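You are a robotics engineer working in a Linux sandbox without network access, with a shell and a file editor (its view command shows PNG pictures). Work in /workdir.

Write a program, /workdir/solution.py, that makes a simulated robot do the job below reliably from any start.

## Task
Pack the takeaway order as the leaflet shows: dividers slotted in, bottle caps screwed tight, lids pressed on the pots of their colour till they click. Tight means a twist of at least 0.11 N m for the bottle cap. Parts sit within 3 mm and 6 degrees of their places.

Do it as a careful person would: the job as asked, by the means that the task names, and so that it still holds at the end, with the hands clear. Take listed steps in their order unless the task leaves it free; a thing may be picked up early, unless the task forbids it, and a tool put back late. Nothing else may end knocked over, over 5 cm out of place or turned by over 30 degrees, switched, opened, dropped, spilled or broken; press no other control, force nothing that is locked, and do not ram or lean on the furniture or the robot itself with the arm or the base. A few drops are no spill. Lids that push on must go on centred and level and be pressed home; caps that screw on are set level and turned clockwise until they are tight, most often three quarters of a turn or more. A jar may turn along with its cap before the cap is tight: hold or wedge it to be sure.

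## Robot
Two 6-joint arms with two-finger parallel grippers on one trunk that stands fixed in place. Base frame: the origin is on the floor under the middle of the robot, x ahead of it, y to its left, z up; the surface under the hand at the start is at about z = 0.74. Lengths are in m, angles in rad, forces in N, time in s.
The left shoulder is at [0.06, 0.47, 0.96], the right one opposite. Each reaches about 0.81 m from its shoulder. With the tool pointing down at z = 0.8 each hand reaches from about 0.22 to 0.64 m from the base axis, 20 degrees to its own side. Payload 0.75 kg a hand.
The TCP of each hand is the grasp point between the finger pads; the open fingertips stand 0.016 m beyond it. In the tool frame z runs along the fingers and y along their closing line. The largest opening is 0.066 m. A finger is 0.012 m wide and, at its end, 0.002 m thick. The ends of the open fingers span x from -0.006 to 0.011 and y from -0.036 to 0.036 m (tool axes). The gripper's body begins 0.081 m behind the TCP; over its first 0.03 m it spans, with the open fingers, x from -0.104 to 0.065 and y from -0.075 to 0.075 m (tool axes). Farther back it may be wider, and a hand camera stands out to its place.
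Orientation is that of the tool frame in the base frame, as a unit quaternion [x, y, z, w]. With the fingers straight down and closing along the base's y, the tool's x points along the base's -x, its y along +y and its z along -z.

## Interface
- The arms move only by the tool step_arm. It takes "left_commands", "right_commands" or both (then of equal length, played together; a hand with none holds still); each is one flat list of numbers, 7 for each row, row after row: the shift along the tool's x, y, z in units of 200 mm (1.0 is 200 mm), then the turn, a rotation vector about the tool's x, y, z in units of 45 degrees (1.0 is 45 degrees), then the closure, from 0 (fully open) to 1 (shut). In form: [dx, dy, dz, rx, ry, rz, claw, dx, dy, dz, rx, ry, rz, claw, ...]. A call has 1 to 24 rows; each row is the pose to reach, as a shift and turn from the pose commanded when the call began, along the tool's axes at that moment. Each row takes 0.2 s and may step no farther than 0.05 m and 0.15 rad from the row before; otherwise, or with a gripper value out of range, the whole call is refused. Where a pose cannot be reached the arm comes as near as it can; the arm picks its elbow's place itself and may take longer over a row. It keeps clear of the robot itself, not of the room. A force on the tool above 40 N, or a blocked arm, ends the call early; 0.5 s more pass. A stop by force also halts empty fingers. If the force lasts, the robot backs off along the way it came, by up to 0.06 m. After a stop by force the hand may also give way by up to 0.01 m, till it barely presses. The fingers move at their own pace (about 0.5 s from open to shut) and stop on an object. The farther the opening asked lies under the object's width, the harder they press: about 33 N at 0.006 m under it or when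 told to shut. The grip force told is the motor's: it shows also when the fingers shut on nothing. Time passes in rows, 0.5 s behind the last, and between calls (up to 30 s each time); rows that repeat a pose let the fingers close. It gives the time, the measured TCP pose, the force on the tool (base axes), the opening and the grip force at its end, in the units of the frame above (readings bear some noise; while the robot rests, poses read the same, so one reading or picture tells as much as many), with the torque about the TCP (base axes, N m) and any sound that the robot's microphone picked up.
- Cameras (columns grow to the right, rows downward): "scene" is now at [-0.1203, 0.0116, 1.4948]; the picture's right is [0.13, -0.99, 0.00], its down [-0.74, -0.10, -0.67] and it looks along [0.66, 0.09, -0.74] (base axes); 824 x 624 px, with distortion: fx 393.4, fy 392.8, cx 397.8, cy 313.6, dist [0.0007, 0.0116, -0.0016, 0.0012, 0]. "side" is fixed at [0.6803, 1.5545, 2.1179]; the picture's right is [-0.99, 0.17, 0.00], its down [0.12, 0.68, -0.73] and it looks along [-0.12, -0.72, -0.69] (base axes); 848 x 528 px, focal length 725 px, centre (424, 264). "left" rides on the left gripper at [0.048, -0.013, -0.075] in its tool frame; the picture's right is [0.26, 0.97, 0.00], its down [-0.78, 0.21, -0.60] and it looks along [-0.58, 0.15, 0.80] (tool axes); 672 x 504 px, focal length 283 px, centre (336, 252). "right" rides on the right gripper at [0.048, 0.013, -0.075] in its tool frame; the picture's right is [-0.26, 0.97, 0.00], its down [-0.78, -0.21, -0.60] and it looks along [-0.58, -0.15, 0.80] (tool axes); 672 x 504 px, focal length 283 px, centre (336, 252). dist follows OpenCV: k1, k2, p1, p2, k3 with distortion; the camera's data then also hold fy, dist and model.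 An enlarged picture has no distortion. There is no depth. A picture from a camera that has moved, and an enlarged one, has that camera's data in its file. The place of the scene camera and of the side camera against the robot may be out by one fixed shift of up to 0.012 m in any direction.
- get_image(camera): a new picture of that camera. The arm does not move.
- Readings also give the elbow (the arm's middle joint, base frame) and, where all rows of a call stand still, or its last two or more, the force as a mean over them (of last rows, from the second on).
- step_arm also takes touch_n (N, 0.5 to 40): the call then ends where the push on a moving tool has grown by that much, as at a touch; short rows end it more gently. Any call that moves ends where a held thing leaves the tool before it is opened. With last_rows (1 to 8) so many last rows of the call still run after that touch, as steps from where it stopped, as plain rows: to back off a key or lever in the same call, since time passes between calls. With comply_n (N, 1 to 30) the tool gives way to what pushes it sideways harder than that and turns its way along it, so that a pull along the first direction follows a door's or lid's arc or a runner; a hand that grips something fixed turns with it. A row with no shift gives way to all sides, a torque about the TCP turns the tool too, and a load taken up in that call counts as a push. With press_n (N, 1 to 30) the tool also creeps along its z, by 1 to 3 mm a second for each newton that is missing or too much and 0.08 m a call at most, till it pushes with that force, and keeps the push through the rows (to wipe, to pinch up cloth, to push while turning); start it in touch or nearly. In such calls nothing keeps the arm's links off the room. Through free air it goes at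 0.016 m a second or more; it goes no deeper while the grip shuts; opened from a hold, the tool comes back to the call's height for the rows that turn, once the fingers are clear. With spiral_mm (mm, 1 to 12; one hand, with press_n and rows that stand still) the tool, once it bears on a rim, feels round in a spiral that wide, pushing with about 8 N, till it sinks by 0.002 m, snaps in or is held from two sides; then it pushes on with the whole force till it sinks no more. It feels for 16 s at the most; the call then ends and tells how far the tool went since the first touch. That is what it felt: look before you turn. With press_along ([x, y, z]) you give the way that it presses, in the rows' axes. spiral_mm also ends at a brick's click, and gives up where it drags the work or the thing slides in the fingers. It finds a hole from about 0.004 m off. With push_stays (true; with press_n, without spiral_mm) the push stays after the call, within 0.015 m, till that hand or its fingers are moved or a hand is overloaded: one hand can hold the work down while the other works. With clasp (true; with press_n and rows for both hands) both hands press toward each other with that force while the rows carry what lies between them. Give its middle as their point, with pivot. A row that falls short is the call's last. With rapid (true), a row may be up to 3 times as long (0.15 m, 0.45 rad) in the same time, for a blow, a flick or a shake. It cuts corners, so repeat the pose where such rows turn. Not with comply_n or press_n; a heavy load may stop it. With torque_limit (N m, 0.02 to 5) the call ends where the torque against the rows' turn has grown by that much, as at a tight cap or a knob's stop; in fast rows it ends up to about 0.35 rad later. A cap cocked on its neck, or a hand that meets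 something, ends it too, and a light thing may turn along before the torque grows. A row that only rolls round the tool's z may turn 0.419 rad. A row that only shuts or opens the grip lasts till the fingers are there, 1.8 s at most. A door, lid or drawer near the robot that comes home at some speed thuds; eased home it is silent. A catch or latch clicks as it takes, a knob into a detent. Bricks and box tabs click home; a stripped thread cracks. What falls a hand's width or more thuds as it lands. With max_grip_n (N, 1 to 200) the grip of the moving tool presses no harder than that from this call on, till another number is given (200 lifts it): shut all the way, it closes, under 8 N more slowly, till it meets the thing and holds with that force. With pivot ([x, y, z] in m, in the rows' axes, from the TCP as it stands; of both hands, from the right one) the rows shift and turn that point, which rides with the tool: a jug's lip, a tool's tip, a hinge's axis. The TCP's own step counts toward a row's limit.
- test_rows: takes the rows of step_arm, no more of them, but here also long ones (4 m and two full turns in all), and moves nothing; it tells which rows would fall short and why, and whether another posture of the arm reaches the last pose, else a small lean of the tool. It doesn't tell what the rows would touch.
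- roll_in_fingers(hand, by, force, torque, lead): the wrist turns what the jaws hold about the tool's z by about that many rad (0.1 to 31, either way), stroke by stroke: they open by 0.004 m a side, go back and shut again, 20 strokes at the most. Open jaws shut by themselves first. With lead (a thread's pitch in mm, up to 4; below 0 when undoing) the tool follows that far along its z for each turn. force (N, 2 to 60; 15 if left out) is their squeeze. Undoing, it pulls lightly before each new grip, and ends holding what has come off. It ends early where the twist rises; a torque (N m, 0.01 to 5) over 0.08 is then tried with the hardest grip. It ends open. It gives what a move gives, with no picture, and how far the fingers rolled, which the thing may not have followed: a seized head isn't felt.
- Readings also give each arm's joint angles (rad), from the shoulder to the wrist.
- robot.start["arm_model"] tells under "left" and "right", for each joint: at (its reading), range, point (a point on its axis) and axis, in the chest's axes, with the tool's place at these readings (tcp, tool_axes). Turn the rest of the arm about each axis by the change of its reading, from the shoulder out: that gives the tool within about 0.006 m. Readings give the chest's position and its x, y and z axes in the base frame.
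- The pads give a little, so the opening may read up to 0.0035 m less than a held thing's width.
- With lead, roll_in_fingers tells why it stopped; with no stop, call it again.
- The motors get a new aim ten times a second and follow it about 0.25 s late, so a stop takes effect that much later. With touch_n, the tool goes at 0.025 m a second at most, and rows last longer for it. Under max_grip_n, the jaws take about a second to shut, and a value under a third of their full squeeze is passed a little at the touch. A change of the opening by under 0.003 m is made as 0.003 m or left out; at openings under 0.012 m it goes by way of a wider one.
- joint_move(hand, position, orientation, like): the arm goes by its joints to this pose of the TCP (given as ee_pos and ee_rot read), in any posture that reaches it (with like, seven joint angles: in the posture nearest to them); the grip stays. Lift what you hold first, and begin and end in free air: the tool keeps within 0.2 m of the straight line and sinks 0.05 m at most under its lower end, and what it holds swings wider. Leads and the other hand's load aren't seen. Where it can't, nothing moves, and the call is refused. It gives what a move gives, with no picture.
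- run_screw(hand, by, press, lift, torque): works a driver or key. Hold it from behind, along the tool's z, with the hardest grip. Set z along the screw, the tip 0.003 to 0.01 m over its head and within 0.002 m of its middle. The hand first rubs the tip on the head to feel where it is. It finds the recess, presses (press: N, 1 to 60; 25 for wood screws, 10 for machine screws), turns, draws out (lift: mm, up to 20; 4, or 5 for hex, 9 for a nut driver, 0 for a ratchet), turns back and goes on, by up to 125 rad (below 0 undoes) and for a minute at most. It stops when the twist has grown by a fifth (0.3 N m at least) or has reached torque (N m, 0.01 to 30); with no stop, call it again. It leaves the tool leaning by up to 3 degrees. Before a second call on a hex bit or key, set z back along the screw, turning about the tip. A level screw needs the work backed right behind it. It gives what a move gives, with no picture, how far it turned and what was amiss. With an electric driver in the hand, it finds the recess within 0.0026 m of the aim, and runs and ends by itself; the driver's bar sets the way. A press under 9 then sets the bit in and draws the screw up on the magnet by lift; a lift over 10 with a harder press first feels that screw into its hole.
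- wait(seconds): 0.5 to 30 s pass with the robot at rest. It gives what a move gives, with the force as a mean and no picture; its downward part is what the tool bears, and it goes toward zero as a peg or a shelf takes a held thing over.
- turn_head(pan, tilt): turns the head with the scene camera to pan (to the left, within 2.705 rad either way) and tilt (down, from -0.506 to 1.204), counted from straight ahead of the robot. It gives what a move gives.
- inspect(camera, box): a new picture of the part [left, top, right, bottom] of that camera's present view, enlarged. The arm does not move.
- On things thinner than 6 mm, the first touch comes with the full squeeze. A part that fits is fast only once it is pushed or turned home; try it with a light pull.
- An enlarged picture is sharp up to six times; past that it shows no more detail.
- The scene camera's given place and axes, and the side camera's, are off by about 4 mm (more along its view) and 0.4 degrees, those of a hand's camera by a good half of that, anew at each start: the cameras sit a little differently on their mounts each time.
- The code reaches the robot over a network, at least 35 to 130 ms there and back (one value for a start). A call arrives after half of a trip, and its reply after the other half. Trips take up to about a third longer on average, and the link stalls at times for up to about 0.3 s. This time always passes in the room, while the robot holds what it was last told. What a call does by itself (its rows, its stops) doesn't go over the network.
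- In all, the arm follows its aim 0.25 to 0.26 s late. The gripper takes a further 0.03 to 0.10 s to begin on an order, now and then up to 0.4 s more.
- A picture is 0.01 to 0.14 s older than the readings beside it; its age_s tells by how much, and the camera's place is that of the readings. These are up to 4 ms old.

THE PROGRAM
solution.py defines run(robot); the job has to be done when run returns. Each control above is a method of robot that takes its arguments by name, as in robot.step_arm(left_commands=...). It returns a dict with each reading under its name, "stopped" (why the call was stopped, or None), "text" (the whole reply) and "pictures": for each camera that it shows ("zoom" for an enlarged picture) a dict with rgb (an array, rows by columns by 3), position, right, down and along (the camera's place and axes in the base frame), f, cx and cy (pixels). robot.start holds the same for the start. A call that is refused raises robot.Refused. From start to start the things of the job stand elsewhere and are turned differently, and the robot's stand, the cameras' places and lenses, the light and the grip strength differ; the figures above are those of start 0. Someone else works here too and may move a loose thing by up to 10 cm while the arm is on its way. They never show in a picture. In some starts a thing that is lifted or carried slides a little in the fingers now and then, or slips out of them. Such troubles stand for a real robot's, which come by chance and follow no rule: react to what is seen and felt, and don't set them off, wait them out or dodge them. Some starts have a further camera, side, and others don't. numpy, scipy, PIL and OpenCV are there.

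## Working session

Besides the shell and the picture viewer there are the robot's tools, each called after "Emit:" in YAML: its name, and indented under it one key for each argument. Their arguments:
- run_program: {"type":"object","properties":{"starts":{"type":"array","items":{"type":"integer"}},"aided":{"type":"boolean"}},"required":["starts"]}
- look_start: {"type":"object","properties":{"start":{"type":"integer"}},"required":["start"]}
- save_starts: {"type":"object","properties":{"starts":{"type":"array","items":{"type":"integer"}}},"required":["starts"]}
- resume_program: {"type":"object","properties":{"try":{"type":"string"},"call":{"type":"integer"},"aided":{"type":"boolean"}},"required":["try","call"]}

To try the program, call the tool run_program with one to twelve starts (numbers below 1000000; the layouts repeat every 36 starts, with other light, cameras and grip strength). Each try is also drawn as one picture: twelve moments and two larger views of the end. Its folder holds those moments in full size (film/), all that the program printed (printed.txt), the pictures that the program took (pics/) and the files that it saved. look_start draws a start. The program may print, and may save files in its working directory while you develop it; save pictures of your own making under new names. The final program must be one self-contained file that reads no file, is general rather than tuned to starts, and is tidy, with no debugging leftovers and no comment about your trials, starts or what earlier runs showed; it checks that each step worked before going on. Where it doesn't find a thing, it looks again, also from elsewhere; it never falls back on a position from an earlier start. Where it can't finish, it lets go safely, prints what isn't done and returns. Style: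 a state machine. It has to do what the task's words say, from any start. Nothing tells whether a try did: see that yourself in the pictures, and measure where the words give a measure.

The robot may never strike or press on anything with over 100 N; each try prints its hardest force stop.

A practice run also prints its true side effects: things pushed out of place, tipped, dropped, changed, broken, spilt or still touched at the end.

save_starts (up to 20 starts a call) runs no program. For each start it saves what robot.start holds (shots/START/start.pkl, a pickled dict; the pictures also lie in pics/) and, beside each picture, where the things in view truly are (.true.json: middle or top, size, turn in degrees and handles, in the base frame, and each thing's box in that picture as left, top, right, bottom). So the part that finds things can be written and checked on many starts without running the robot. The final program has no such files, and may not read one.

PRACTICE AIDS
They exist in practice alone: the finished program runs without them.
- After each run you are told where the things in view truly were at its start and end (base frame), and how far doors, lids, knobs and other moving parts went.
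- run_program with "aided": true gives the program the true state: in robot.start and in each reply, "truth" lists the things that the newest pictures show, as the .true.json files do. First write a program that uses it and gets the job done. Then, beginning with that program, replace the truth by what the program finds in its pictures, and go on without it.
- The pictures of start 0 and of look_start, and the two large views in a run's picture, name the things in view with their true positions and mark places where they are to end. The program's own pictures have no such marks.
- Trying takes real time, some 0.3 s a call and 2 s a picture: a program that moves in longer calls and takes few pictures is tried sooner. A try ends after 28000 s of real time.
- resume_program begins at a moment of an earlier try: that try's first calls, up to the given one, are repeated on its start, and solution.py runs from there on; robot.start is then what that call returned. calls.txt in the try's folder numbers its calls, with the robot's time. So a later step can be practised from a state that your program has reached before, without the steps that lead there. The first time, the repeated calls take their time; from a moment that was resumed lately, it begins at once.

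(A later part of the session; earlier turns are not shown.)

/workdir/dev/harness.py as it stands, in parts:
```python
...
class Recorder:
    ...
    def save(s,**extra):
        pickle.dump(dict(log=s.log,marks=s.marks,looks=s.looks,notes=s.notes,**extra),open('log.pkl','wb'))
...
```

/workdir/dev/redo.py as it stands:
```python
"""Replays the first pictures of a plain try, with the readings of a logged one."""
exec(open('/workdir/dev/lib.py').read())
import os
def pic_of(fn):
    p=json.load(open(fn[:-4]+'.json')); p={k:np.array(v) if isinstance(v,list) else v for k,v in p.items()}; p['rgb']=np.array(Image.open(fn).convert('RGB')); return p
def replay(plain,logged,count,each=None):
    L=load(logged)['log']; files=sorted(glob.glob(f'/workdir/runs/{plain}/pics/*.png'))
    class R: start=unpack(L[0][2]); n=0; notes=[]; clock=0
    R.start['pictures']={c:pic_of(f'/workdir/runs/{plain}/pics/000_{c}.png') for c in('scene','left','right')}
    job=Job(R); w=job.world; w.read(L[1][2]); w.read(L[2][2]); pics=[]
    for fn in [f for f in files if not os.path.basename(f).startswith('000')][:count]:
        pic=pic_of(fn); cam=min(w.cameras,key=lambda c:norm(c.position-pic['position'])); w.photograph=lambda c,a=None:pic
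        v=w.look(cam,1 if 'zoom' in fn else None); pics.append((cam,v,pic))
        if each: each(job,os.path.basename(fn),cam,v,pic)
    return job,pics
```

```bash
cd /workdir; ls runs/042_start228 runs/042_start228/film; cat runs/042_start228/printed.txt; cat dev/verdict.py; wc solution.py
```

```text
runs/042_start228:
calls.txt
film
film.png
pics
printed.txt
solution.py

runs/042_start228/film:
00_0s.png
01_48s.png
02_90s.png
03_148s.png
04_206s.png
05_321s.png
06_444s.png
07_647s.png
08_759s.png
09_933s.png
10_1091s.png
11_1275s.png
approach: the cap is not where it was
carry: stopped in row 6 (right hand): the held thing left the tool; the commanded pose is now the measured one
choose: no hand can get at the yellow pot
choose: no hand can get at the yellow pot
choose: no hand can get at the yellow pot
The order is packed.
"""verdict.py < text: misses of the parts against the carrier, from 'truly, at the end' lines."""
import sys,re,numpy as np
for line in sys.stdin:
    if not line.strip(): continue
    tag,*rest=line.split('|'); P=[[float(v) for v in p.split()] for p in rest]
    c=P[0]; a=np.radians(c[2]); R=np.array([[np.cos(a),np.sin(a)],[-np.sin(a),np.cos(a)]]); L=[R@(np.array(p[:2])-c[:2]) for p in P]
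    s=-np.sign(L[7][1]); L=[l*s for l in L]; out=[]
    near=lambda l,xs,y:min(np.hypot(l[0]-x,l[1]-y) for x in xs)
    yaw=lambda p,o:(p[2]-c[2]-o+90)%180-90
    out.append('long %.1f/%+.0f'%(near(L[1],[0],0),yaw(P[1],0)))
    out+=['short %.1f/%+.0f'%(near(L[k],[-32.5,32.5],0),yaw(P[k],90)) for k in (2,3)]
    out+=['bottle %.1f'%near(L[k],[-65,0,65],32.5) for k in (4,5,6)]
    out+=['%s %.1f'%(n,near(L[k],[x],-32.5)) for k,n,x in zip((7,8,9),('red','yellow','green'),(-65,0,65))]
    out+=['toast %.1f/%+.0f'%(near(L[k],[-117,117],0),yaw(P[k],90)) for k in (10,11)]
    print(tag,', '.join(out))
  2639  16517 130184 solution.py
```

```bash
cd /workdir; export OMP_NUM_THREADS=1 OPENBLAS_NUM_THREADS=1; for s in 207 208 212 214 216 217 219 224 228 231; do (timeout 500 python3 dev/ends.py 042_start$s > /tmp/ends_$s.txt 2>&1 &) ; done; sleep 60; for s in 207 208 212 214 216 217 219 224 228 231; do cat /tmp/ends_$s.txt; done; nproc
```

```text
/workdir/dev/ends.py:14: RuntimeWarning: invalid value encountered in divide
  px=p['rgb'].reshape(-1,3).astype(float); m=px.mean(1); ok=(np.abs(px/m[:,None]-1).max(1)<0.15)&(m>70)&(m<160)
/workdir/dev/ends.py:14: RuntimeWarning: invalid value encountered in divide
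  px=p['rgb'].reshape(-1,3).astype(float); m=px.mean(1); ok=(np.abs(px/m[:,None]-1).max(1)<0.15)&(m>70)&(m<160)
/workdir/dev/ends.py:14: RuntimeWarning: invalid value encountered in divide
  px=p['rgb'].reshape(-1,3).astype(float); m=px.mean(1); ok=(np.abs(px/m[:,None]-1).max(1)<0.15)&(m>70)&(m<160)
/workdir/dev/ends.py:14: RuntimeWarning: invalid value encountered in divide
  px=p['rgb'].reshape(-1,3).astype(float); m=px.mean(1); ok=(np.abs(px/m[:,None]-1).max(1)<0.15)&(m>70)&(m<160)
/workdir/dev/ends.py:14: RuntimeWarning: invalid value encountered in divide
  px=p['rgb'].reshape(-1,3).astype(float); m=px.mean(1); ok=(np.abs(px/m[:,None]-1).max(1)<0.15)&(m>70)&(m<160)
/workdir/dev/ends.py:14: RuntimeWarning: invalid value encountered in divide
  px=p['rgb'].reshape(-1,3).astype(float); m=px.mean(1); ok=(np.abs(px/m[:,None]-1).max(1)<0.15)&(m>70)&(m<160)
/workdir/dev/ends.py:14: RuntimeWarning: invalid value encountered in divide
  px=p['rgb'].reshape(-1,3).astype(float); m=px.mean(1); ok=(np.abs(px/m[:,None]-1).max(1)<0.15)&(m>70)&(m<160)
/workdir/dev/ends.py:14: RuntimeWarning: invalid value encountered in divide
  px=p['rgb'].reshape(-1,3).astype(float); m=px.mean(1); ok=(np.abs(px/m[:,None]-1).max(1)<0.15)&(m>70)&(m<160)
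/workdir/dev/ends.py:14: RuntimeWarning: invalid value encountered in divide
  px=p['rgb'].reshape(-1,3).astype(float); m=px.mean(1); ok=(np.abs(px/m[:,None]-1).max(1)<0.15)&(m>70)&(m<160)
/workdir/dev/ends.py:14: RuntimeWarning: invalid value encountered in divide
  px=p['rgb'].reshape(-1,3).astype(float); m=px.mean(1); ok=(np.abs(px/m[:,None]-1).max(1)<0.15)&(m>70)&(m<160)
1
```

View /workdir/runs/042_start228/film.png

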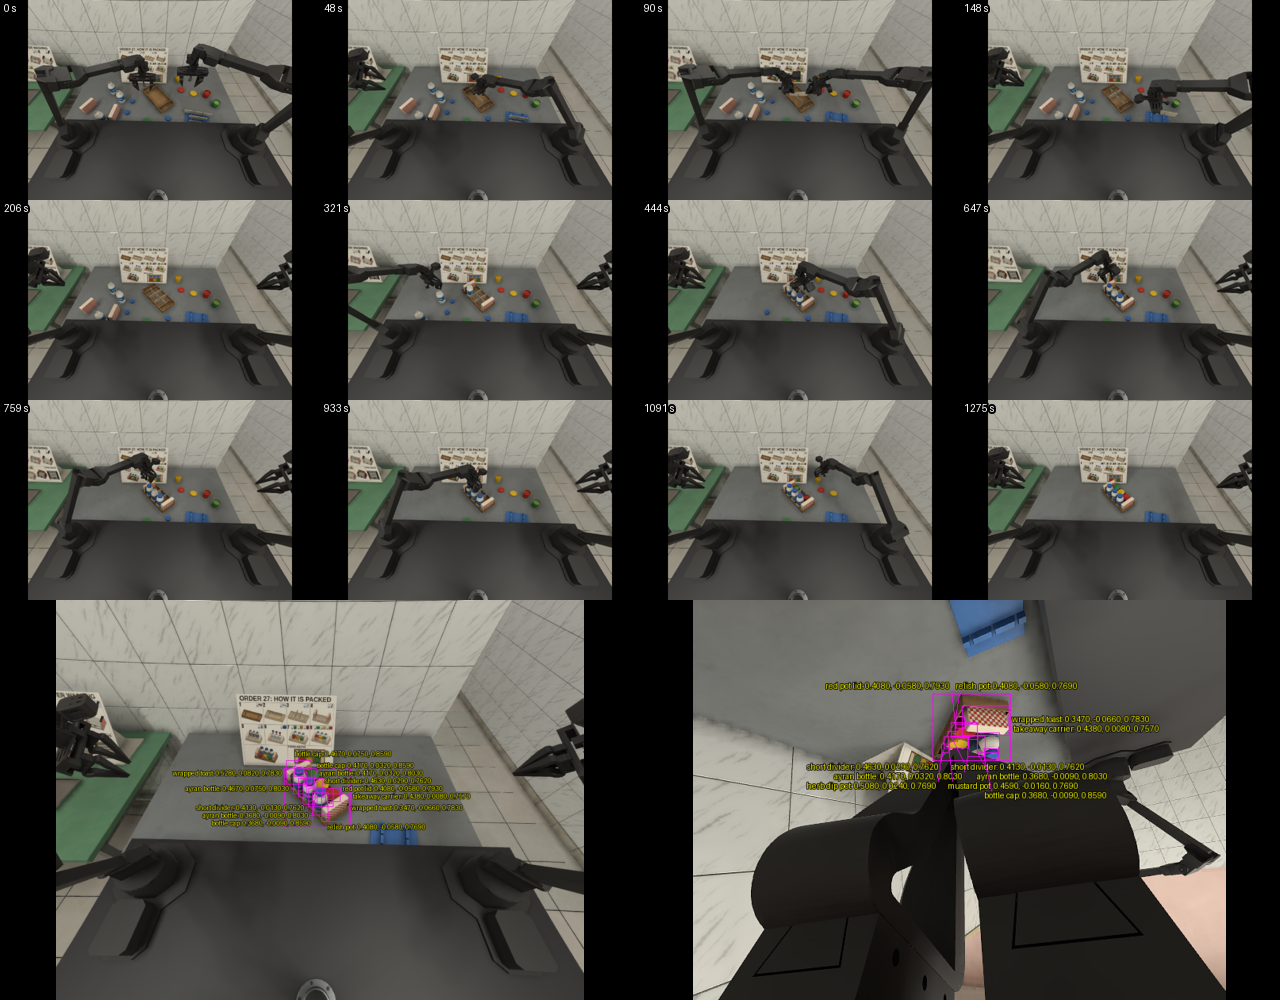

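```bash
cd /workdir; sleep 120; pgrep -fa ends.py | wc -l; for s in 207 208 212 214 216 217 219 224 228 231; do grep -v -e Warning -e 'px=p' /tmp/ends_$s.txt; done
```

```text
20
```

```bash
cd /workdir; pgrep -fa ends.py | wc -l; for s in 207 208 212 214 216 217 219 224 228 231; do grep -v -e Warning -e 'px=p' /tmp/ends_$s.txt; done; cmp solution.py /tmp/final_042.py && echo same; uptime
```

```text
0
042_start207 ca 100/110 to 70/86 to 83/102 | ca 48/50 to 17/30 to 29/39 | ca 58/59 to 19/31 to 67/70
  long divider   miss 0.3 0.7 [ 0.   0.   0.2  0.7 -0.   0. ] [0.4 0.4 0.7 0.5 0.4 0.3]
  short divider  miss 0.4 0.7 [-0.1 -0.3 -0.3 -0.6  0.4  0.1] [0.5 0.3 0.9 0.3 0.9 0.1]
  short divider  miss 0.3 0.9 [-0.1  0.2 -0.2 -0.1  0.   0.9] [0.5 0.3 0.9 0.3 1.3 0.1]
  toast          miss 0.4 0.2 [-0.4 -0.1 -0.1 -0.1  0.   0. ] [0.5 0.4 0.5 0.3 0.3 0.2]
  toast          miss 0.6 0.3 [ 0.3 -0.7 -0.1 -0.2 -0.1 -0.2] [0.4 0.4 0.4 0.3 0.2 0.1]
  bottle         miss 2.1 0.1 [-1.4  1.4 -0.1 -0.  -0.1  0. ] [0.5 0.8 0.5 0.4 0.3 1. ]
  bottle         miss 0.3 0.2 [ 0.3  0.1 -0.1 -0.1 -0.1 -0.1] [0.5 0.8 0.5 0.4 0.3 1. ]
  bottle         miss 0.7 0.2 [-0.   0.5 -0.  -0.2 -0.1 -0. ] [0.5 0.8 0.5 0.4 0.3 1. ]
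  red pot        miss 0.9 0.1 [ 0.1  0.9  0.   0.1 -0.1  0.2] [0.4 0.4 0.4 0.3 0.3 0.9]
  yellow pot     miss 0.4 0.4 [ 0.4  0.3  0.1  0.3 -0.1 -0.2] [0.4 0.4 0.3 0.3 0.3 0.9]
  green pot      miss 0.6 0.6 [-0.5  0.7 -0.   0.4  0.5 -0. ] [0.4 0.4 0.4 0.3 0.3 0.9]
042_start208 ca 90/98 to 55/57 to 76/78 | ca 113/126 to 59/60 to 101/106 | ca 33/34 to 49/50 to 49/50
  long divider   miss 0.3 0.3 [ 0.3  0.1 -0.1  0.2  0.2 -0.1] [0.4 0.5 0.7 0.6 0.3 0.2]
  short divider  miss 0.0 0.0 [0. 0. 0. 0. 0. 0.] [0.5 0.5 1.  2.  2.  2. ]
  short divider  miss 0.1 0.2 [ 0.  -0.1 -0.  -0.1  0.1  0.1] [0.5 0.4 0.9 0.4 0.9 0.2]
  toast          miss 0.3 0.4 [-0.   0.3 -0.2  0.1  0.   0.4] [0.5 0.4 0.4 0.2 0.2 0.1]
  toast          miss 0.7 0.2 [-0.3  0.6 -0.1  0.1 -0.1  0.2] [0.5 0.4 0.4 0.3 0.2 0.1]
  bottle         miss 0.4 0.0 [-0.4 -0.2 -0.1 -0.  -0.   0. ] [0.4 0.5 0.3 0.2 0.2 1. ]
  bottle         miss 1.3 0.1 [ 0.2  1.2 -0.1 -0.   0.1 -0.1] [0.4 0.4 0.3 0.2 0.2 1. ]
  bottle         miss 0.6 0.1 [-0.7  0.1 -0.1  0.1  0.1  0.1] [0.4 0.5 0.4 0.2 0.2 1. ]
  red pot        miss 0.8 0.4 [-0.   0.6  0.6  0.4  0.1  0. ] [0.5 0.5 0.4 0.3 0.4 0.9]
  yellow pot     miss 1.2 0.6 [ 1.4 -0.6 -0.1 -0.2 -0.6 -0. ] [0.5 0.5 0.4 0.3 0.3 1. ]
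  green pot      miss 1.4 0.2 [-1.4  0.2  0.   0.2 -0.   0. ] [0.5 0.5 0.4 0.3 0.3 1. ]
042_start212 ca 125/131 to 57/59 to 81/82 | ca 65/68 to 37/45 to 75/78 | ca 62/69 to 42/47 to 75/75
  long divider   miss 0.1 0.3 [ 0.  -0.   0.   0.3  0.  -0. ] [0.5 0.4 1.  0.3 1.  0.1]
  short divider  miss 0.7 2.1 [-0.1 -0.   0.7  0.2 -0.2 -2.1] [0.4 0.5 0.7 1.1 0.4 0.4]
  short divider  miss 0.7 0.3 [-0.2 -0.1  0.6  0.1 -0.3 -0.1] [0.4 0.4 0.6 1.  0.4 0.3]
  toast          miss 1.2 0.3 [-0.8 -1.1  0.   0.   0.3 -0.1] [0.5 0.6 0.4 0.3 0.3 0.2]
  toast          miss 0.5 0.2 [-0.6 -0.2 -0.   0.   0.2  0.1] [0.5 0.4 0.4 0.2 0.2 0.1]
  bottle         miss 0.4 0.4 [-0.   0.   0.   0.  -0.4 -0. ] [0.7 0.5 0.4 0.2 0.3 1. ]
  bottle         miss 0.5 0.7 [ 0.8  1.   0.   0.6 -0.4  0. ] [0.6 0.5 0.4 0.2 0.3 1. ]
  bottle         miss 0.8 0.2 [ 0.2 -0.6 -0.1  0.2 -0.2 -0. ] [0.6 0.5 0.4 0.2 0.3 1. ]
  red pot        miss 0.9 0.1 [ 0.7 -0.7  0.1 -0.  -0.1  0.1] [0.6 0.5 0.4 0.3 0.4 1. ]
  yellow pot     miss 1.2 0.5 [-0.7  0.9  0.1 -0.3  0.4 -0.2] [0.5 0.5 0.4 0.3 0.3 1. ]
  green pot      miss 0.5 0.3 [ 0.1  0.5  0.1 -0.1 -0.3  0. ] [0.4 0.5 0.4 0.3 0.3 0.9]
042_start214 ca 144/146 to 105/113 to 70/74 | ca 80/84 to 50/56 to 78/80 | ca 72/79 to 54/57 to 51/54
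  long divider   miss 0.6 0.7 [-0.5 -0.1  0.2 -0.6 -0.4  0.2] [0.4 0.4 0.8 0.5 0.4 0.3]
  short divider  miss 0.3 1.8 [ 0.1 -0.2 -0.1  0.1 -0.4 -1.8] [0.5 0.4 0.9 0.3 0.8 0.2]
  short divider  miss 0.3 0.8 [-0.1 -0.   0.2  0.3  0.7 -0.4] [0.5 0.5 0.8 1.  0.6 0.2]
  toast          miss 0.5 0.3 [-0.4 -0.2 -0.1  0.3  0.1 -0.1] [0.4 0.4 0.4 0.3 0.2 0.1]
  toast          miss 0.6 0.1 [-0.1  0.5 -0.3 -0.   0.   0.1] [0.4 0.5 0.4 0.3 0.2 0.1]
  bottle         miss 0.9 0.1 [-0.9  0.2  0.1  0.1  0.   0.1] [0.4 0.4 0.3 0.2 0.2 1. ]
  bottle         miss 0.4 0.1 [-0.4  0.1 -0.1  0.1  0.   0. ] [0.5 0.4 0.3 0.2 0.2 1. ]
  bottle         miss 0.8 0.1 [ 0.2 -0.8 -0.1 -0.   0.1 -0. ] [0.4 0.4 0.4 0.2 0.2 1. ]
  red pot        miss 0.9 0.2 [ 0.4 -0.7  0.   0.   0.2  0.1] [0.4 0.4 0.4 0.4 0.3 0.9]
  yellow pot     miss 0.8 0.0 [ 0.7  0.2  0.3 -0.  -0.   0.2] [0.4 0.4 0.4 0.4 0.3 0.9]
  green pot      miss 0.9 0.6 [-0.8 -0.3  0.   0.5  0.3 -0. ] [0.5 0.4 0.4 0.3 0.4 0.9]
042_start216 ca 113/125 to 69/78 to 93/107 | ca 59/60 to 29/38 to 13/30 | ca 38/41 to 50/50 to 65/65
  long divider   miss 0.6 0.3 [-0.3 -0.1  0.4  0.2 -0.1 -0. ] [0.4 0.4 0.7 0.8 0.4 0.3]
  short divider  miss 0.0 1.2 [-0.  -0.  -0.  -0.1  0.   1.2] [0.5 0.3 0.8 0.3 0.8 0.1]
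  short divider  miss 0.5 0.4 [-0.   0.5  0.   0.1 -0.2 -0.3] [0.5 0.3 1.  0.3 2.  0.1]
  toast          miss 0.2 0.3 [-0.1 -0.1 -0.1  0.   0.1  0.3] [0.4 0.4 0.4 0.3 0.2 0.1]
  toast          miss 0.5 0.8 [-0.5 -0.1 -0.1 -0.1  0.1  0.8] [0.5 0.4 0.5 0.3 0.3 0.1]
  bottle         miss 1.4 0.1 [-0.7  1.2 -0.1  0.1 -0.1  0.1] [0.5 0.5 0.4 0.3 0.2 1. ]
  bottle         miss 0.2 0.1 [-0.   0.  -0.1  0.  -0.1  0. ] [0.5 0.5 0.4 0.3 0.2 1. ]
  bottle         miss 0.9 0.2 [ 0.1  0.7 -0.1 -0.1 -0.1 -0. ] [0.4 0.6 0.4 0.3 0.2 1. ]
  red pot        miss 1.1 0.4 [ 0.4 -0.8 -0.   0.3  0.3 -0.1] [0.4 0.4 0.4 0.2 0.3 0.9]
  yellow pot     miss 0.6 0.3 [ 0.2  0.7  0.3  0.3 -0.   0.1] [0.4 0.4 0.3 0.2 0.3 0.9]
  green pot      miss 1.6 0.1 [-1.6 -0.4 -0.1  0.   0.   0.2] [0.4 0.4 0.4 0.3 0.3 0.9]
042_start217 ca 64/67 to 61/62 to 76/80 | ca 44/45 to 51/55 to 57/58 | ca 90/99 to 36/37 to 58/63
  long divider   miss 0.0 0.0 [0. 0. 0. 0. 0. 0.] [0.5 0.5 1.  1.  1.  0.3]
  short divider  miss 0.2 0.2 [ 0.2  0.1 -0.1 -0.  -0.2 -0.1] [0.3 0.4 0.5 0.4 0.4 0.4]
  short divider  miss 0.6 0.9 [ 0.5 -0.3  0.4  0.1 -0.8 -0.3] [0.3 0.4 0.6 0.4 0.4 0.2]
  toast          miss 0.5 0.4 [-0.5 -0.2 -0.1  0.2  0.2  0.3] [0.4 0.4 0.4 0.3 0.2 0.2]
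  toast          miss 1.2 0.2 [ 1.1 -0.1 -0.2 -0.1  0.1  0.1] [0.4 0.4 0.4 0.2 0.2 0.1]
  bottle         miss 1.3 0.2 [ 0.2  1.  -0.1 -0.2  0.1 -0.1] [0.5 0.4 0.3 0.2 0.2 1. ]
  bottle         miss 1.1 0.2 [-0.4 -1.2 -0.1 -0.2  0.1 -0. ] [0.5 0.4 0.3 0.2 0.2 1. ]
  bottle         miss 0.8 0.2 [-1.   0.  -0.  -0.   0.2  0. ] [0.5 0.4 0.3 0.2 0.2 1. ]
  red pot        miss 1.2 0.2 [-1.  -0.4 -0.1  0.  -0.2 -0.1] [0.4 0.4 0.4 0.2 0.3 0.9]
  yellow pot     miss 1.2 0.4 [ 0.7  0.5  0.7  0.1  0.4 -0.1] [0.4 0.4 0.3 0.2 0.3 0.9]
  green pot      miss 0.5 0.2 [-0.1  0.6 -0.   0.2 -0.  -0.2] [0.4 0.4 0.3 0.3 0.3 0.9]
042_start219 ca 101/113 to 69/78 to 79/99 | ca 4/48 to 22/49 to 9/30 | ca 42/44 to 51/52 to 68/72
  long divider   miss 0.4 0.8 [-0.2 -0.   0.1  0.8 -0.1 -0.1] [0.4 0.4 0.7 0.5 0.4 0.3]
  short divider  miss 0.1 0.3 [-0.   0.  -0.1  0.   0.  -0.3] [0.5 0.4 0.9 0.3 1.2 0.2]
  short divider  miss 0.2 1.0 [-0.  -0.1 -0.  -0.9 -0.  -0.4] [0.5 0.4 1.  0.3 2.  0.2]
  toast          miss 0.3 0.2 [-0.  -0.2 -0.2  0.1  0.1 -0.1] [0.6 0.6 0.5 0.3 0.3 0.2]
  toast          miss 1.4 2.0 [-0.2 -2.7  0.2 -1.9  0.3  0.4] [0.6 0.5 0.5 0.3 0.3 0.2]
  bottle         miss 0.9 0.0 [ 0.2  0.9  0.  -0.   0.  -0.1] [0.5 0.6 0.4 0.3 0.2 1. ]
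  bottle         miss 0.4 0.3 [ 0.3 -0.6 -0.1 -0.3 -0.  -0.1] [0.5 0.6 0.4 0.3 0.2 1. ]
  bottle         miss 0.9 0.2 [-1.  -0.3  0.1 -0.2  0.1 -0. ] [0.5 0.7 0.4 0.3 0.2 1. ]
  red pot        miss 1.0 0.2 [-0.3  1.  -0.1  0.2  0.1  0. ] [0.5 0.5 0.4 0.3 0.3 1. ]
  yellow pot     miss 1.5 0.6 [ 0.2  1.7  0.   0.5  0.3 -0. ] [0.5 0.5 0.4 0.3 0.3 1. ]
  green pot      miss 1.8 0.8 [-0.6  1.7  0.3  0.   0.8  0.1] [0.5 0.5 0.4 0.3 0.3 1. ]
042_start224 ca 86/90 to 54/56 to 80/82 | ca 95/103 to 18/41 to 94/102 | ca 67/68 to 49/52 to 73/74
  long divider   miss 0.3 0.3 [ 0.1  0.2 -0.3  0.2  0.1 -0. ] [0.5 0.4 0.9 0.4 0.8 0.1]
  short divider  miss 1.2 1.7 [-0.   0.   1.   1.4 -0.7 -0.5] [0.4 0.4 0.6 0.6 0.4 0.4]
  short divider  miss 0.6 1.5 [-0.1  0.2  0.5  0.6 -1.1 -0.8] [0.4 0.5 0.8 0.7 0.4 0.4]
  toast          miss 1.2 0.2 [-0.2 -1.  -0.1  0.1  0.1  0.2] [0.5 0.8 0.5 0.5 0.2 0.2]
  toast          miss 0.8 0.2 [ 0.6 -0.2 -0.1  0.   0.1 -0.1] [0.4 0.4 0.4 0.2 0.2 0.1]
  bottle         miss 1.4 0.2 [ 0.7  1.4 -0.1  0.1 -0.2 -0.1] [0.7 0.5 0.4 0.2 0.3 1. ]
  bottle         miss 1.4 0.1 [-1.1  0.9 -0.   0.1 -0.1 -0.1] [0.6 0.5 0.4 0.2 0.3 1. ]
  bottle         miss 0.7 0.3 [-0.9 -0.  -0.1  0.1  0.2  0.1] [0.6 0.5 0.4 0.2 0.3 1. ]
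  red pot        miss 1.2 0.4 [-1.2  0.2  0.1 -0.3  0.1 -0. ] [0.9 0.5 0.5 0.4 0.5 1. ]
  yellow pot     miss 0.1 0.2 [-0.1 -0.   0.   0.1  0.2 -0.1] [0.8 0.5 0.5 0.3 0.5 1. ]
  green pot      miss 0.9 0.4 [ 0.2 -0.7 -0.   0.1  0.4 -0.1] [0.4 0.5 0.4 0.3 0.3 0.9]
042_start228 ca 84/87 to 53/54 to 72/75 | ca 93/103 to 0/52 to 88/101 | ca 42/43 to 48/48 to 0/52
  long divider   miss 0.0 0.0 [0. 0. 0. 0. 0. 0.] [0.5 0.5 1.  1.  1.  0.3]
  short divider  miss 0.0 0.0 [0. 0. 0. 0. 0. 0.] [0.5 0.5 1.  2.  2.  2. ]
  short divider  miss 0.0 0.0 [0. 0. 0. 0. 0. 0.] [0.5 0.5 1.  2.  2.  2. ]
  toast          miss 0.3 0.3 [ 0.2  0.4 -0.1  0.2 -0.   0.3] [0.5 0.5 0.5 0.3 0.3 0.2]
  toast          miss 0.2 0.1 [-0.   0.2 -0.1  0.1 -0.   0. ] [0.6 0.5 0.5 0.3 0.3 0.2]
  bottle         miss 1.1 0.1 [ 0.3 -1.   0.1  0.   0.1  0.1] [0.5 0.5 0.4 0.2 0.2 1. ]
  bottle         miss 1.0 0.1 [-0.6 -0.8 -0.   0.1  0.   0. ] [0.5 0.6 0.4 0.3 0.2 1. ]
  bottle         miss 0.5 0.1 [-0.1  0.5 -0.1  0.   0.1  0.1] [0.5 0.6 0.4 0.3 0.3 1. ]
  red pot        miss 0.4 0.3 [0.3 0.1 0.  0.1 0.2 0. ] [0.6 0.5 0.4 0.4 0.4 0.9]
  yellow pot     miss 0.7 0.4 [ 0.8  0.1  0.  -0.2 -0.3  0.1] [0.5 0.5 0.4 0.3 0.4 1. ]
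  green pot      miss 0.4 0.1 [-0.3 -0.2  0.1 -0.1 -0.1 -0.2] [0.6 0.7 0.4 0.5 0.5 1. ]
042_start231 ca 118/124 to 61/62 to 61/63 | ca 61/73 to 49/54 to 43/44 | ca 48/52 to 71/77 to 57/57
  long divider   miss 0.3 1.0 [ 0.   0.   0.   0.9  0.5 -0.1] [0.5 0.4 0.9 0.4 0.8 0.1]
  short divider  miss 0.5 0.9 [-0.1 -0.2 -0.4 -0.4  0.8 -0.1] [0.4 0.4 0.6 0.5 0.4 0.3]
  short divider  miss 0.5 1.3 [ 0.   0.1  0.  -0.7  1.   0.3] [0.4 0.5 0.8 1.4 0.5 0.4]
  toast          miss 0.9 0.2 [-0.4  0.7 -0.  -0.1 -0.  -0.1] [0.5 0.4 0.4 0.2 0.2 0.1]
  toast          miss 0.7 0.1 [-0.1  0.6  0.1 -0.1  0.1  0. ] [0.5 0.5 0.4 0.3 0.2 0.2]
  bottle         miss 0.1 0.2 [ 0.2  0.2 -0.1  0.2 -0.1 -0.1] [0.5 0.5 0.4 0.2 0.3 1. ]
  bottle         miss 0.0 0.2 [ 0.   0.2 -0.   0.2 -0.  -0.1] [0.6 0.5 0.4 0.2 0.3 1. ]
  bottle         miss 0.9 0.0 [-0.2 -0.8  0.2 -0.  -0.  -0.1] [0.5 0.4 0.4 0.2 0.2 1. ]
  red pot        miss 1.0 0.2 [ 0.7  0.7  0.  -0.2 -0.  -0. ] [0.4 0.5 0.4 0.3 0.3 0.9]
  yellow pot     miss 1.4 0.3 [ 0.1 -1.4  0.  -0.1 -0.3  0. ] [0.5 0.5 0.4 0.3 0.3 1. ]
  green pot      miss 0.4 0.2 [ 0.2  0.3  0.1 -0.2 -0.  -0.1] [0.6 0.5 0.4 0.3 0.3 1. ]
same
 00:44:24 up 19:37,  0 users,  load average: 0.22, 2.69, 2.12
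```

```bash
cd /workdir; cat > /tmp/endsheet.py <<'E'
import glob,os
from PIL import Image,ImageDraw
S=[207,208,212,214,216,217,219,224,228,231]
for part,ss in enumerate((S[:5],S[5:])):
    sheet=Image.new('RGB',(3*480,5*360))
    for r,s in enumerate(ss):
        fs=sorted(glob.glob(f'runs/042_start{s}/pics/*.png'),key=lambda f:int(os.path.basename(f).split('_')[0]))[-3:]
        for c,f in enumerate(fs):
            im=Image.open(f).convert('RGB').resize((480,360),Image.LANCZOS); ImageDraw.Draw(im).text((4,4),f'{s} {os.path.basename(f)}',fill=(255,255,0))
            sheet.paste(im,(c*480,r*360))
    sheet.save(f'/tmp/endsheet{part}.png')
E
python3 /tmp/endsheet.py
```

```text
(no output)
```

View /tmp/endsheet0.png

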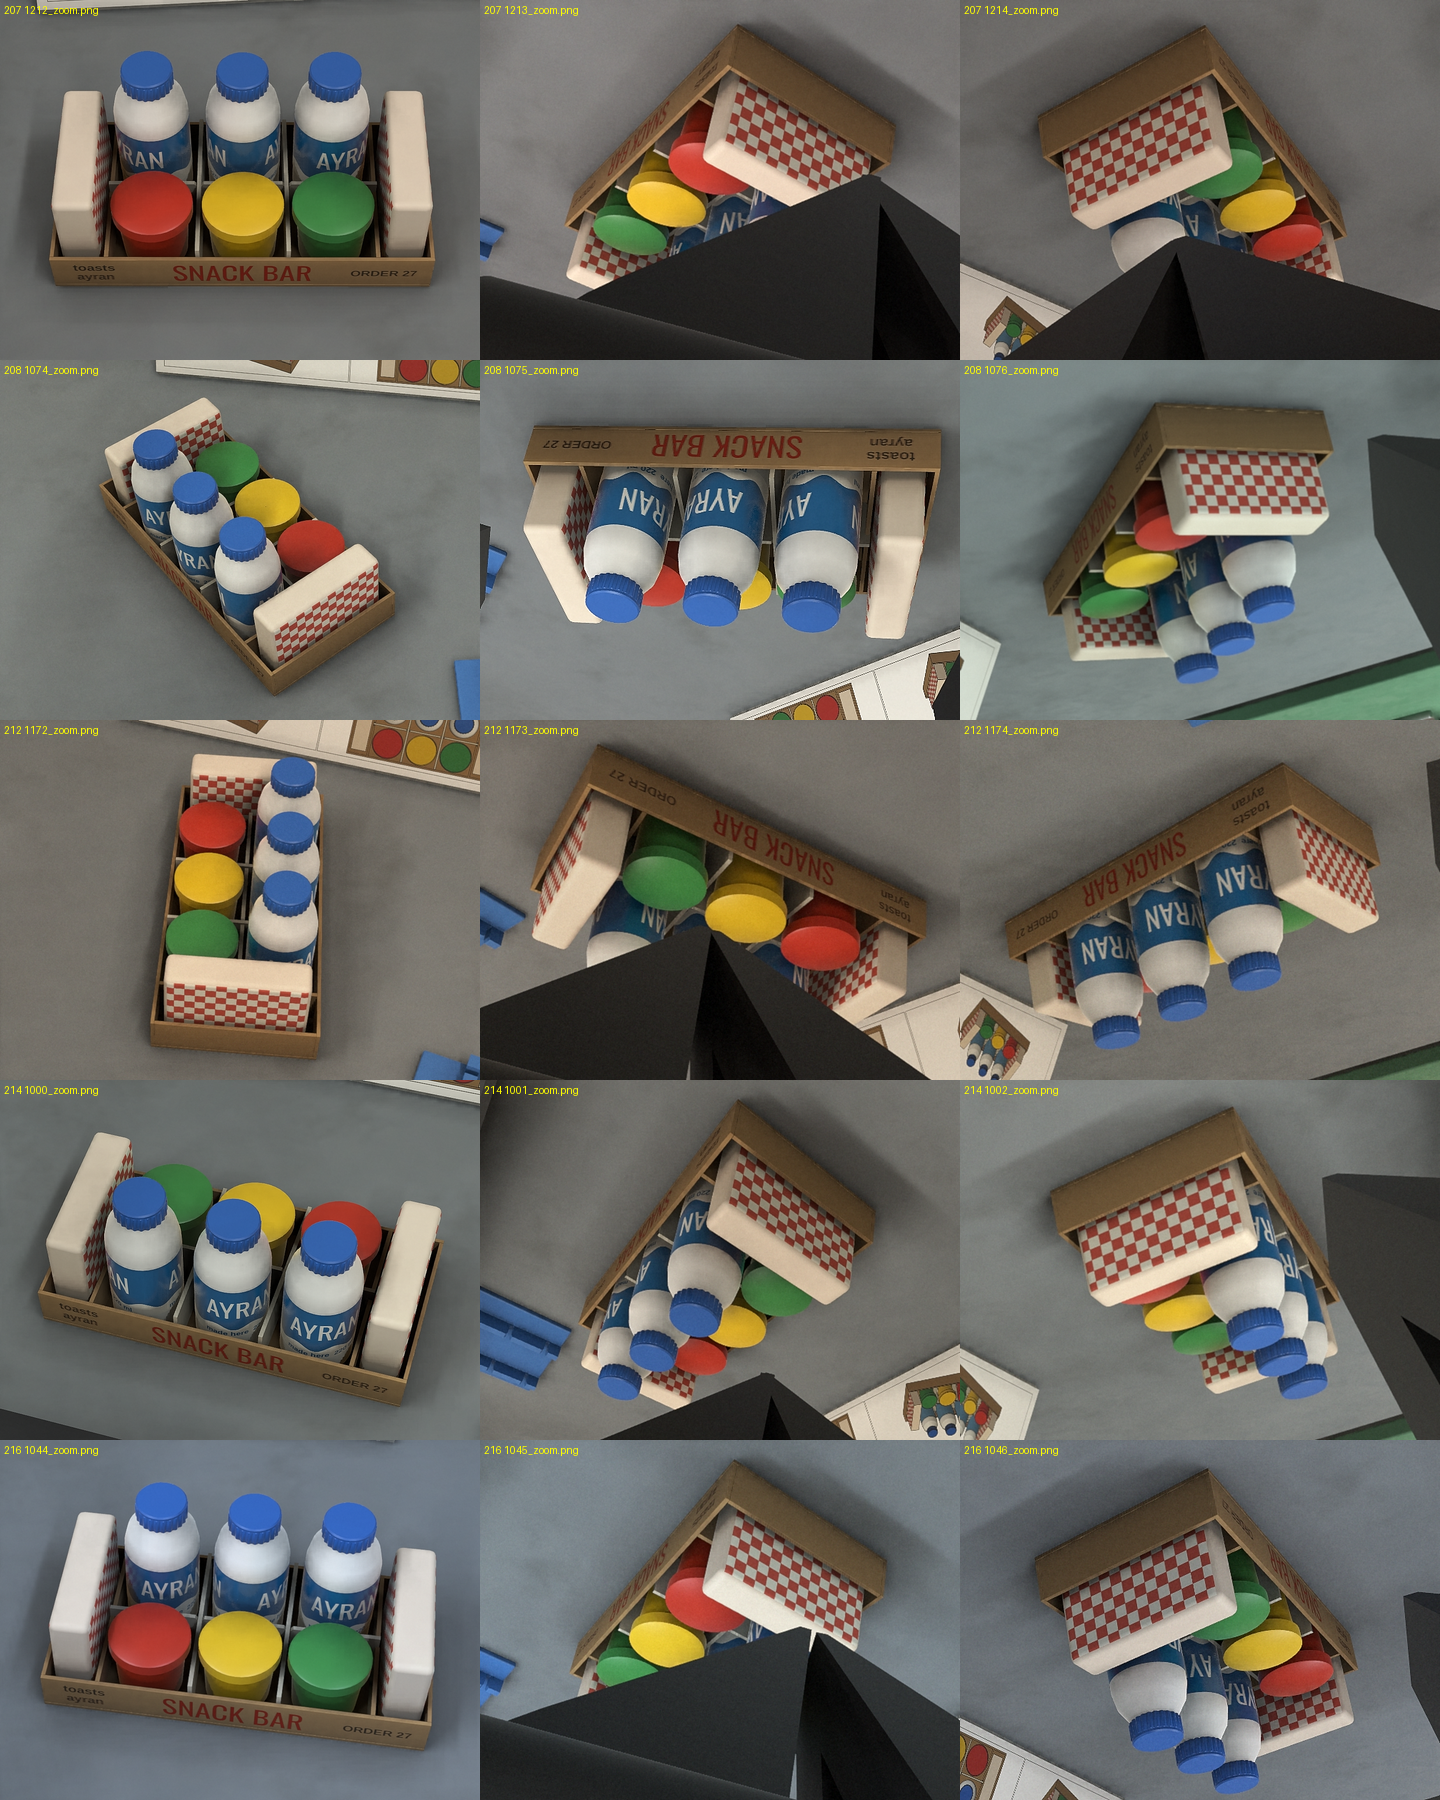

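View /tmp/endsheet1.png

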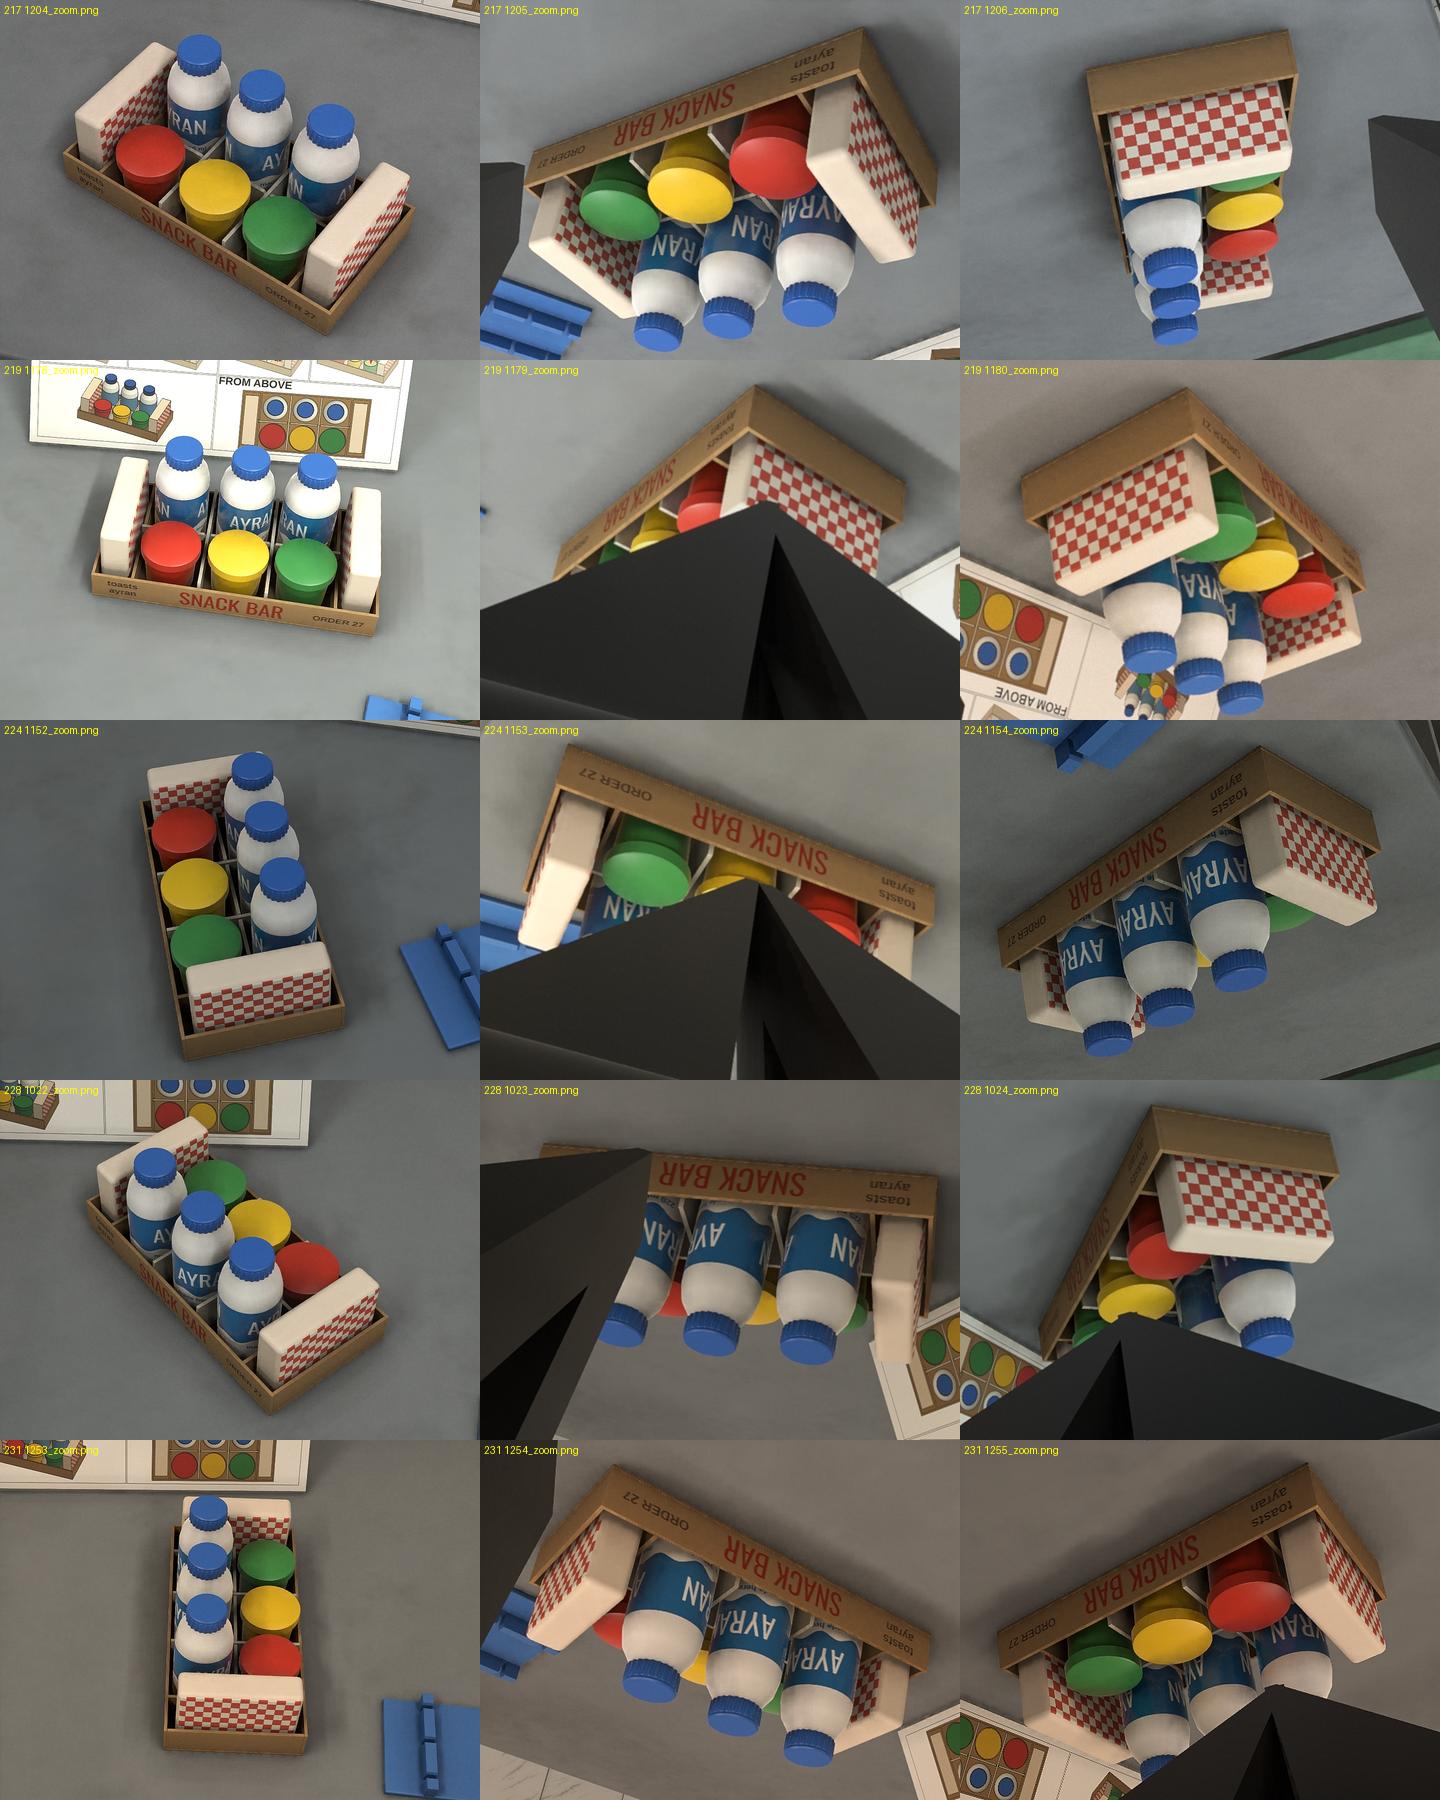

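```bash
cd /workdir; head -5 runs/042_start228/calls.txt | cut -c1-250; for s in 207 208 212 214 216 217 219 224 228 231; do echo "$s calls $(wc -l < runs/042_start$s/calls.txt) click $(grep -ci click runs/042_start$s/calls.txt) thud $(grep -ci thud runs/042_start$s/calls.txt) crack $(grep -ci crack runs/042_start$s/calls.txt) torque $(grep -ci torque runs/042_start$s/calls.txt) left $(grep -ci 'left the tool' runs/042_start$s/calls.txt)"; cat runs/042_start$s/printed.txt; done; grep -n -i 'left the tool' runs/042_start2{17,28}/calls.txt | cut -c1-300
```

```text
1 5.4 s step_arm
2 10.4 s step_arm
3 10.5 s inspect
4 13.9 s inspect
5 14.2 s inspect
207 calls 1152 click 0 thud 0 crack 0 torque 0 left 0
The order is packed.
208 calls 1014 click 0 thud 0 crack 0 torque 0 left 0
approach: the yellow lid is not where it was
The order is packed.
212 calls 1112 click 0 thud 0 crack 0 torque 0 left 0
approach: the cap is not where it was
The order is packed.
214 calls 942 click 0 thud 0 crack 0 torque 0 left 0
approach: the green pot is not where it was
The order is packed.
216 calls 986 click 0 thud 0 crack 0 torque 0 left 0
The order is packed.
217 calls 1143 click 0 thud 0 crack 0 torque 0 left 0
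carry: stopped in row 3 (left hand): the held thing left the tool; the commanded pose is now the measured one
The order is packed.
219 calls 1117 click 0 thud 0 crack 0 torque 0 left 0
approach: the cap is not where it was
The order is packed.
224 calls 1093 click 0 thud 0 crack 0 torque 0 left 0
The order is packed.
228 calls 962 click 0 thud 0 crack 0 torque 0 left 0
approach: the cap is not where it was
carry: stopped in row 6 (right hand): the held thing left the tool; the commanded pose is now the measured one
choose: no hand can get at the yellow pot
choose: no hand can get at the yellow pot
choose: no hand can get at the yellow pot
The order is packed.
231 calls 1191 click 0 thud 0 crack 0 torque 0 left 0
The order is packed.
```

```bash
cd /workdir; ls src; grep -n "def \|^class " src/[6-9]*.py | cut -c1-130 | head -120
```

```text
10_geometry.py
20_shapes.py
30_vision.py
40_kinematics.py
50_belief.py
55_arm.py
60_world.py
70_planning.py
75_order.py
80_job.py
src/60_world.py:16:def given_pose(picture):
src/60_world.py:21:def distinct(poses, count):
src/60_world.py:32:class World:
src/60_world.py:35:    def __init__(self, robot):
src/60_world.py:57:    def read(self, reply):
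src/60_world.py:62:    def photograph(self, camera, around=None):
src/60_world.py:76:    def bodies(self, camera):
src/60_world.py:82:    def obstacles(self, *but):
src/60_world.py:87:    def on_table(self, points):
src/60_world.py:95:    def member(self, camera, thing, company, bodies):
src/60_world.py:110:    def group(self, camera, company):
src/60_world.py:114:    def riders(self, thing):
src/60_world.py:117:    def closures(self, thing):
src/60_world.py:120:    def top(self, thing):
src/60_world.py:124:    def missing(self):
src/60_world.py:127:    def fit(self, view, camera, thing, riders=(), jump=np.zeros(6)):
src/60_world.py:131:    def in_view(self, camera, thing):
src/60_world.py:136:    def table_grey(self, camera, picture):
src/60_world.py:149:    def absorb(self, A, fit, floor):
src/60_world.py:152:    def measure(self, view, camera, thing, focus):
src/60_world.py:183:    def gone(self, thing, enough=30):
src/60_world.py:190:    def lose(self, thing):
src/60_world.py:197:    def measure_fingers(self, view, arm):
src/60_world.py:206:    def lock(self, view, arm, things):
src/60_world.py:223:    def look(self, camera, around=None, focus=None):
src/60_world.py:247:    def search(self, view, camera, thing):
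src/60_world.py:275:    def proposals(self, view, to_camera, thing, rest, colours):
src/70_planning.py:15:class Grip:
src/70_planning.py:31:    def __post_init__(self):
src/70_planning.py:41:    def opening_for(self, thing):
src/70_planning.py:45:    def only(self, grasp):
src/70_planning.py:74:def finger_points(opening):
src/70_planning.py:79:def palm_points(arm):
src/70_planning.py:83:def clearance(poses, points, obstacles, far=0.03):
src/70_planning.py:96:def reach_cost(arm, tools, rise):
src/70_planning.py:104:def stance_cost(arm, tools, opening, obstacles, target, rise):
src/70_planning.py:118:def stances(arm, thing, grip, M, opening, obstacles, rise):
src/70_planning.py:129:def turns_of(thing):
src/70_planning.py:133:def sweep(arm, a, b, count):
src/70_planning.py:149:def within_reach(arm, tools):
src/70_planning.py:160:def find_path(arm, goal, load, obstacles):
src/70_planning.py:186:def arch(heights):
src/75_order.py:22:class Slot:
src/75_order.py:35:    def in_carrier(self):
src/75_order.py:39:    def miss(self):
src/75_order.py:46:    def done(self):
src/75_order.py:54:    def askew(self):
src/75_order.py:63:    def snug(self):
src/75_order.py:68:    def due(self):
src/75_order.py:72:    def lack(self):
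src/75_order.py:76:    def fill(self, thing):
src/75_order.py:79:    def fasten(self):
src/75_order.py:87:    def empty(self):
src/75_order.py:92:def leaflet_steps():
src/75_order.py:94:    def cell(kind, x, y, yaw=0):
src/75_order.py:108:class Purpose(Enum):
src/75_order.py:119:class Move:
src/75_order.py:135:    def source(self):
src/75_order.py:139:    def target(self):
src/75_order.py:143:def cheapest(moves):
src/75_order.py:147:def join(arm, thing, grip, picking, setting):
src/75_order.py:154:def least(leg):
src/75_order.py:160:def detour(thing, legs, stances_there, place):
src/75_order.py:166:def apart(a, b):
src/75_order.py:171:def meeting(arm, thing, grip, M, border):
src/75_order.py:177:class Planner:
src/75_order.py:183:    def __init__(self, world, whim=0.0, absent=(), coming=()):
src/75_order.py:189:    def obstacles(self, thing):
src/75_order.py:192:    def picking(self, arm, thing, grip):
src/75_order.py:204:    def first_leg(self, arm, thing):
src/75_order.py:209:    def setting(self, thing, M, arm, grip):
src/75_order.py:215:    def effort(self, thing):
src/75_order.py:218:    def tightness(self, slot, flip=0.0):
src/75_order.py:224:    def loose_things(self):
src/75_order.py:227:    def free_things(self, kind):
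src/75_order.py:232:    def next_move(self, slot):
src/75_order.py:243:    def drag(self, thing, cost_of):
src/75_order.py:248:        def holds():
src/75_order.py:265:    def work_on(self, slot):
src/75_order.py:287:    def on_the_spot(self, thing, grip):
src/75_order.py:291:    def stroke(self, arm, cap, most):
src/75_order.py:303:    def fill(self, slot, M):
src/75_order.py:319:    def offer(self, thing, last_legs):
src/75_order.py:326:    def clear(self, slot, M):
src/75_order.py:338:    def rescue(self, steps):
src/75_order.py:353:    def relay(self, thing, last_legs=(), shunned=()):
src/75_order.py:367:    def to_free_spot(self, thing, rest, legs, shunned):
src/75_order.py:385:    def free_spots(self, thing, rest):
src/80_job.py:20:class State(Enum):
src/80_job.py:49:def watching(target, at):
src/80_job.py:55:class Job:
src/80_job.py:58:    def __init__(self, robot):
src/80_job.py:69:    def run(self):
src/80_job.py:73:    def step(self):
src/80_job.py:80:    def after_trouble(self):
src/80_job.py:88:    def follow(self, arm, joints):
src/80_job.py:99:    def go(self, arm, path):
src/80_job.py:102:    def travel(self, arm, goal):
src/80_job.py:113:    def park(self, arm):
src/80_job.py:125:    def other(self, arm):
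src/80_job.py:128:    def reach(self, arm, frame, goal, speed=0.03):
src/80_job.py:133:    def settle(self, arm, frame, goal, tolerance, slack):
src/80_job.py:149:    def look_over(self, views):
src/80_job.py:157:    def sight(self, within):
src/80_job.py:165:    def watch(self, closely=True):
src/80_job.py:181:    def take(self):
src/80_job.py:195:    def let_go(self, arm, grip):
src/80_job.py:201:    def holds_as_planned(self, hover):
src/80_job.py:208:    def gates(self):
src/80_job.py:211:    def height(self):
src/80_job.py:214:    def foot(self):
src/80_job.py:219:    def sink(self, to, below):
src/80_job.py:228:    def line_up(self, height, tolerance, slack):
src/80_job.py:232:    def enter(self, gate, *tolerance):
src/80_job.py:240:    def land(self):
src/80_job.py:253:    def rewatch(self):
src/80_job.py:259:    def seat(self):
src/80_job.py:271:    def clicked(self):
src/80_job.py:274:    def expect_fallen(self, thing):
src/80_job.py:287:    def survey(self):
```

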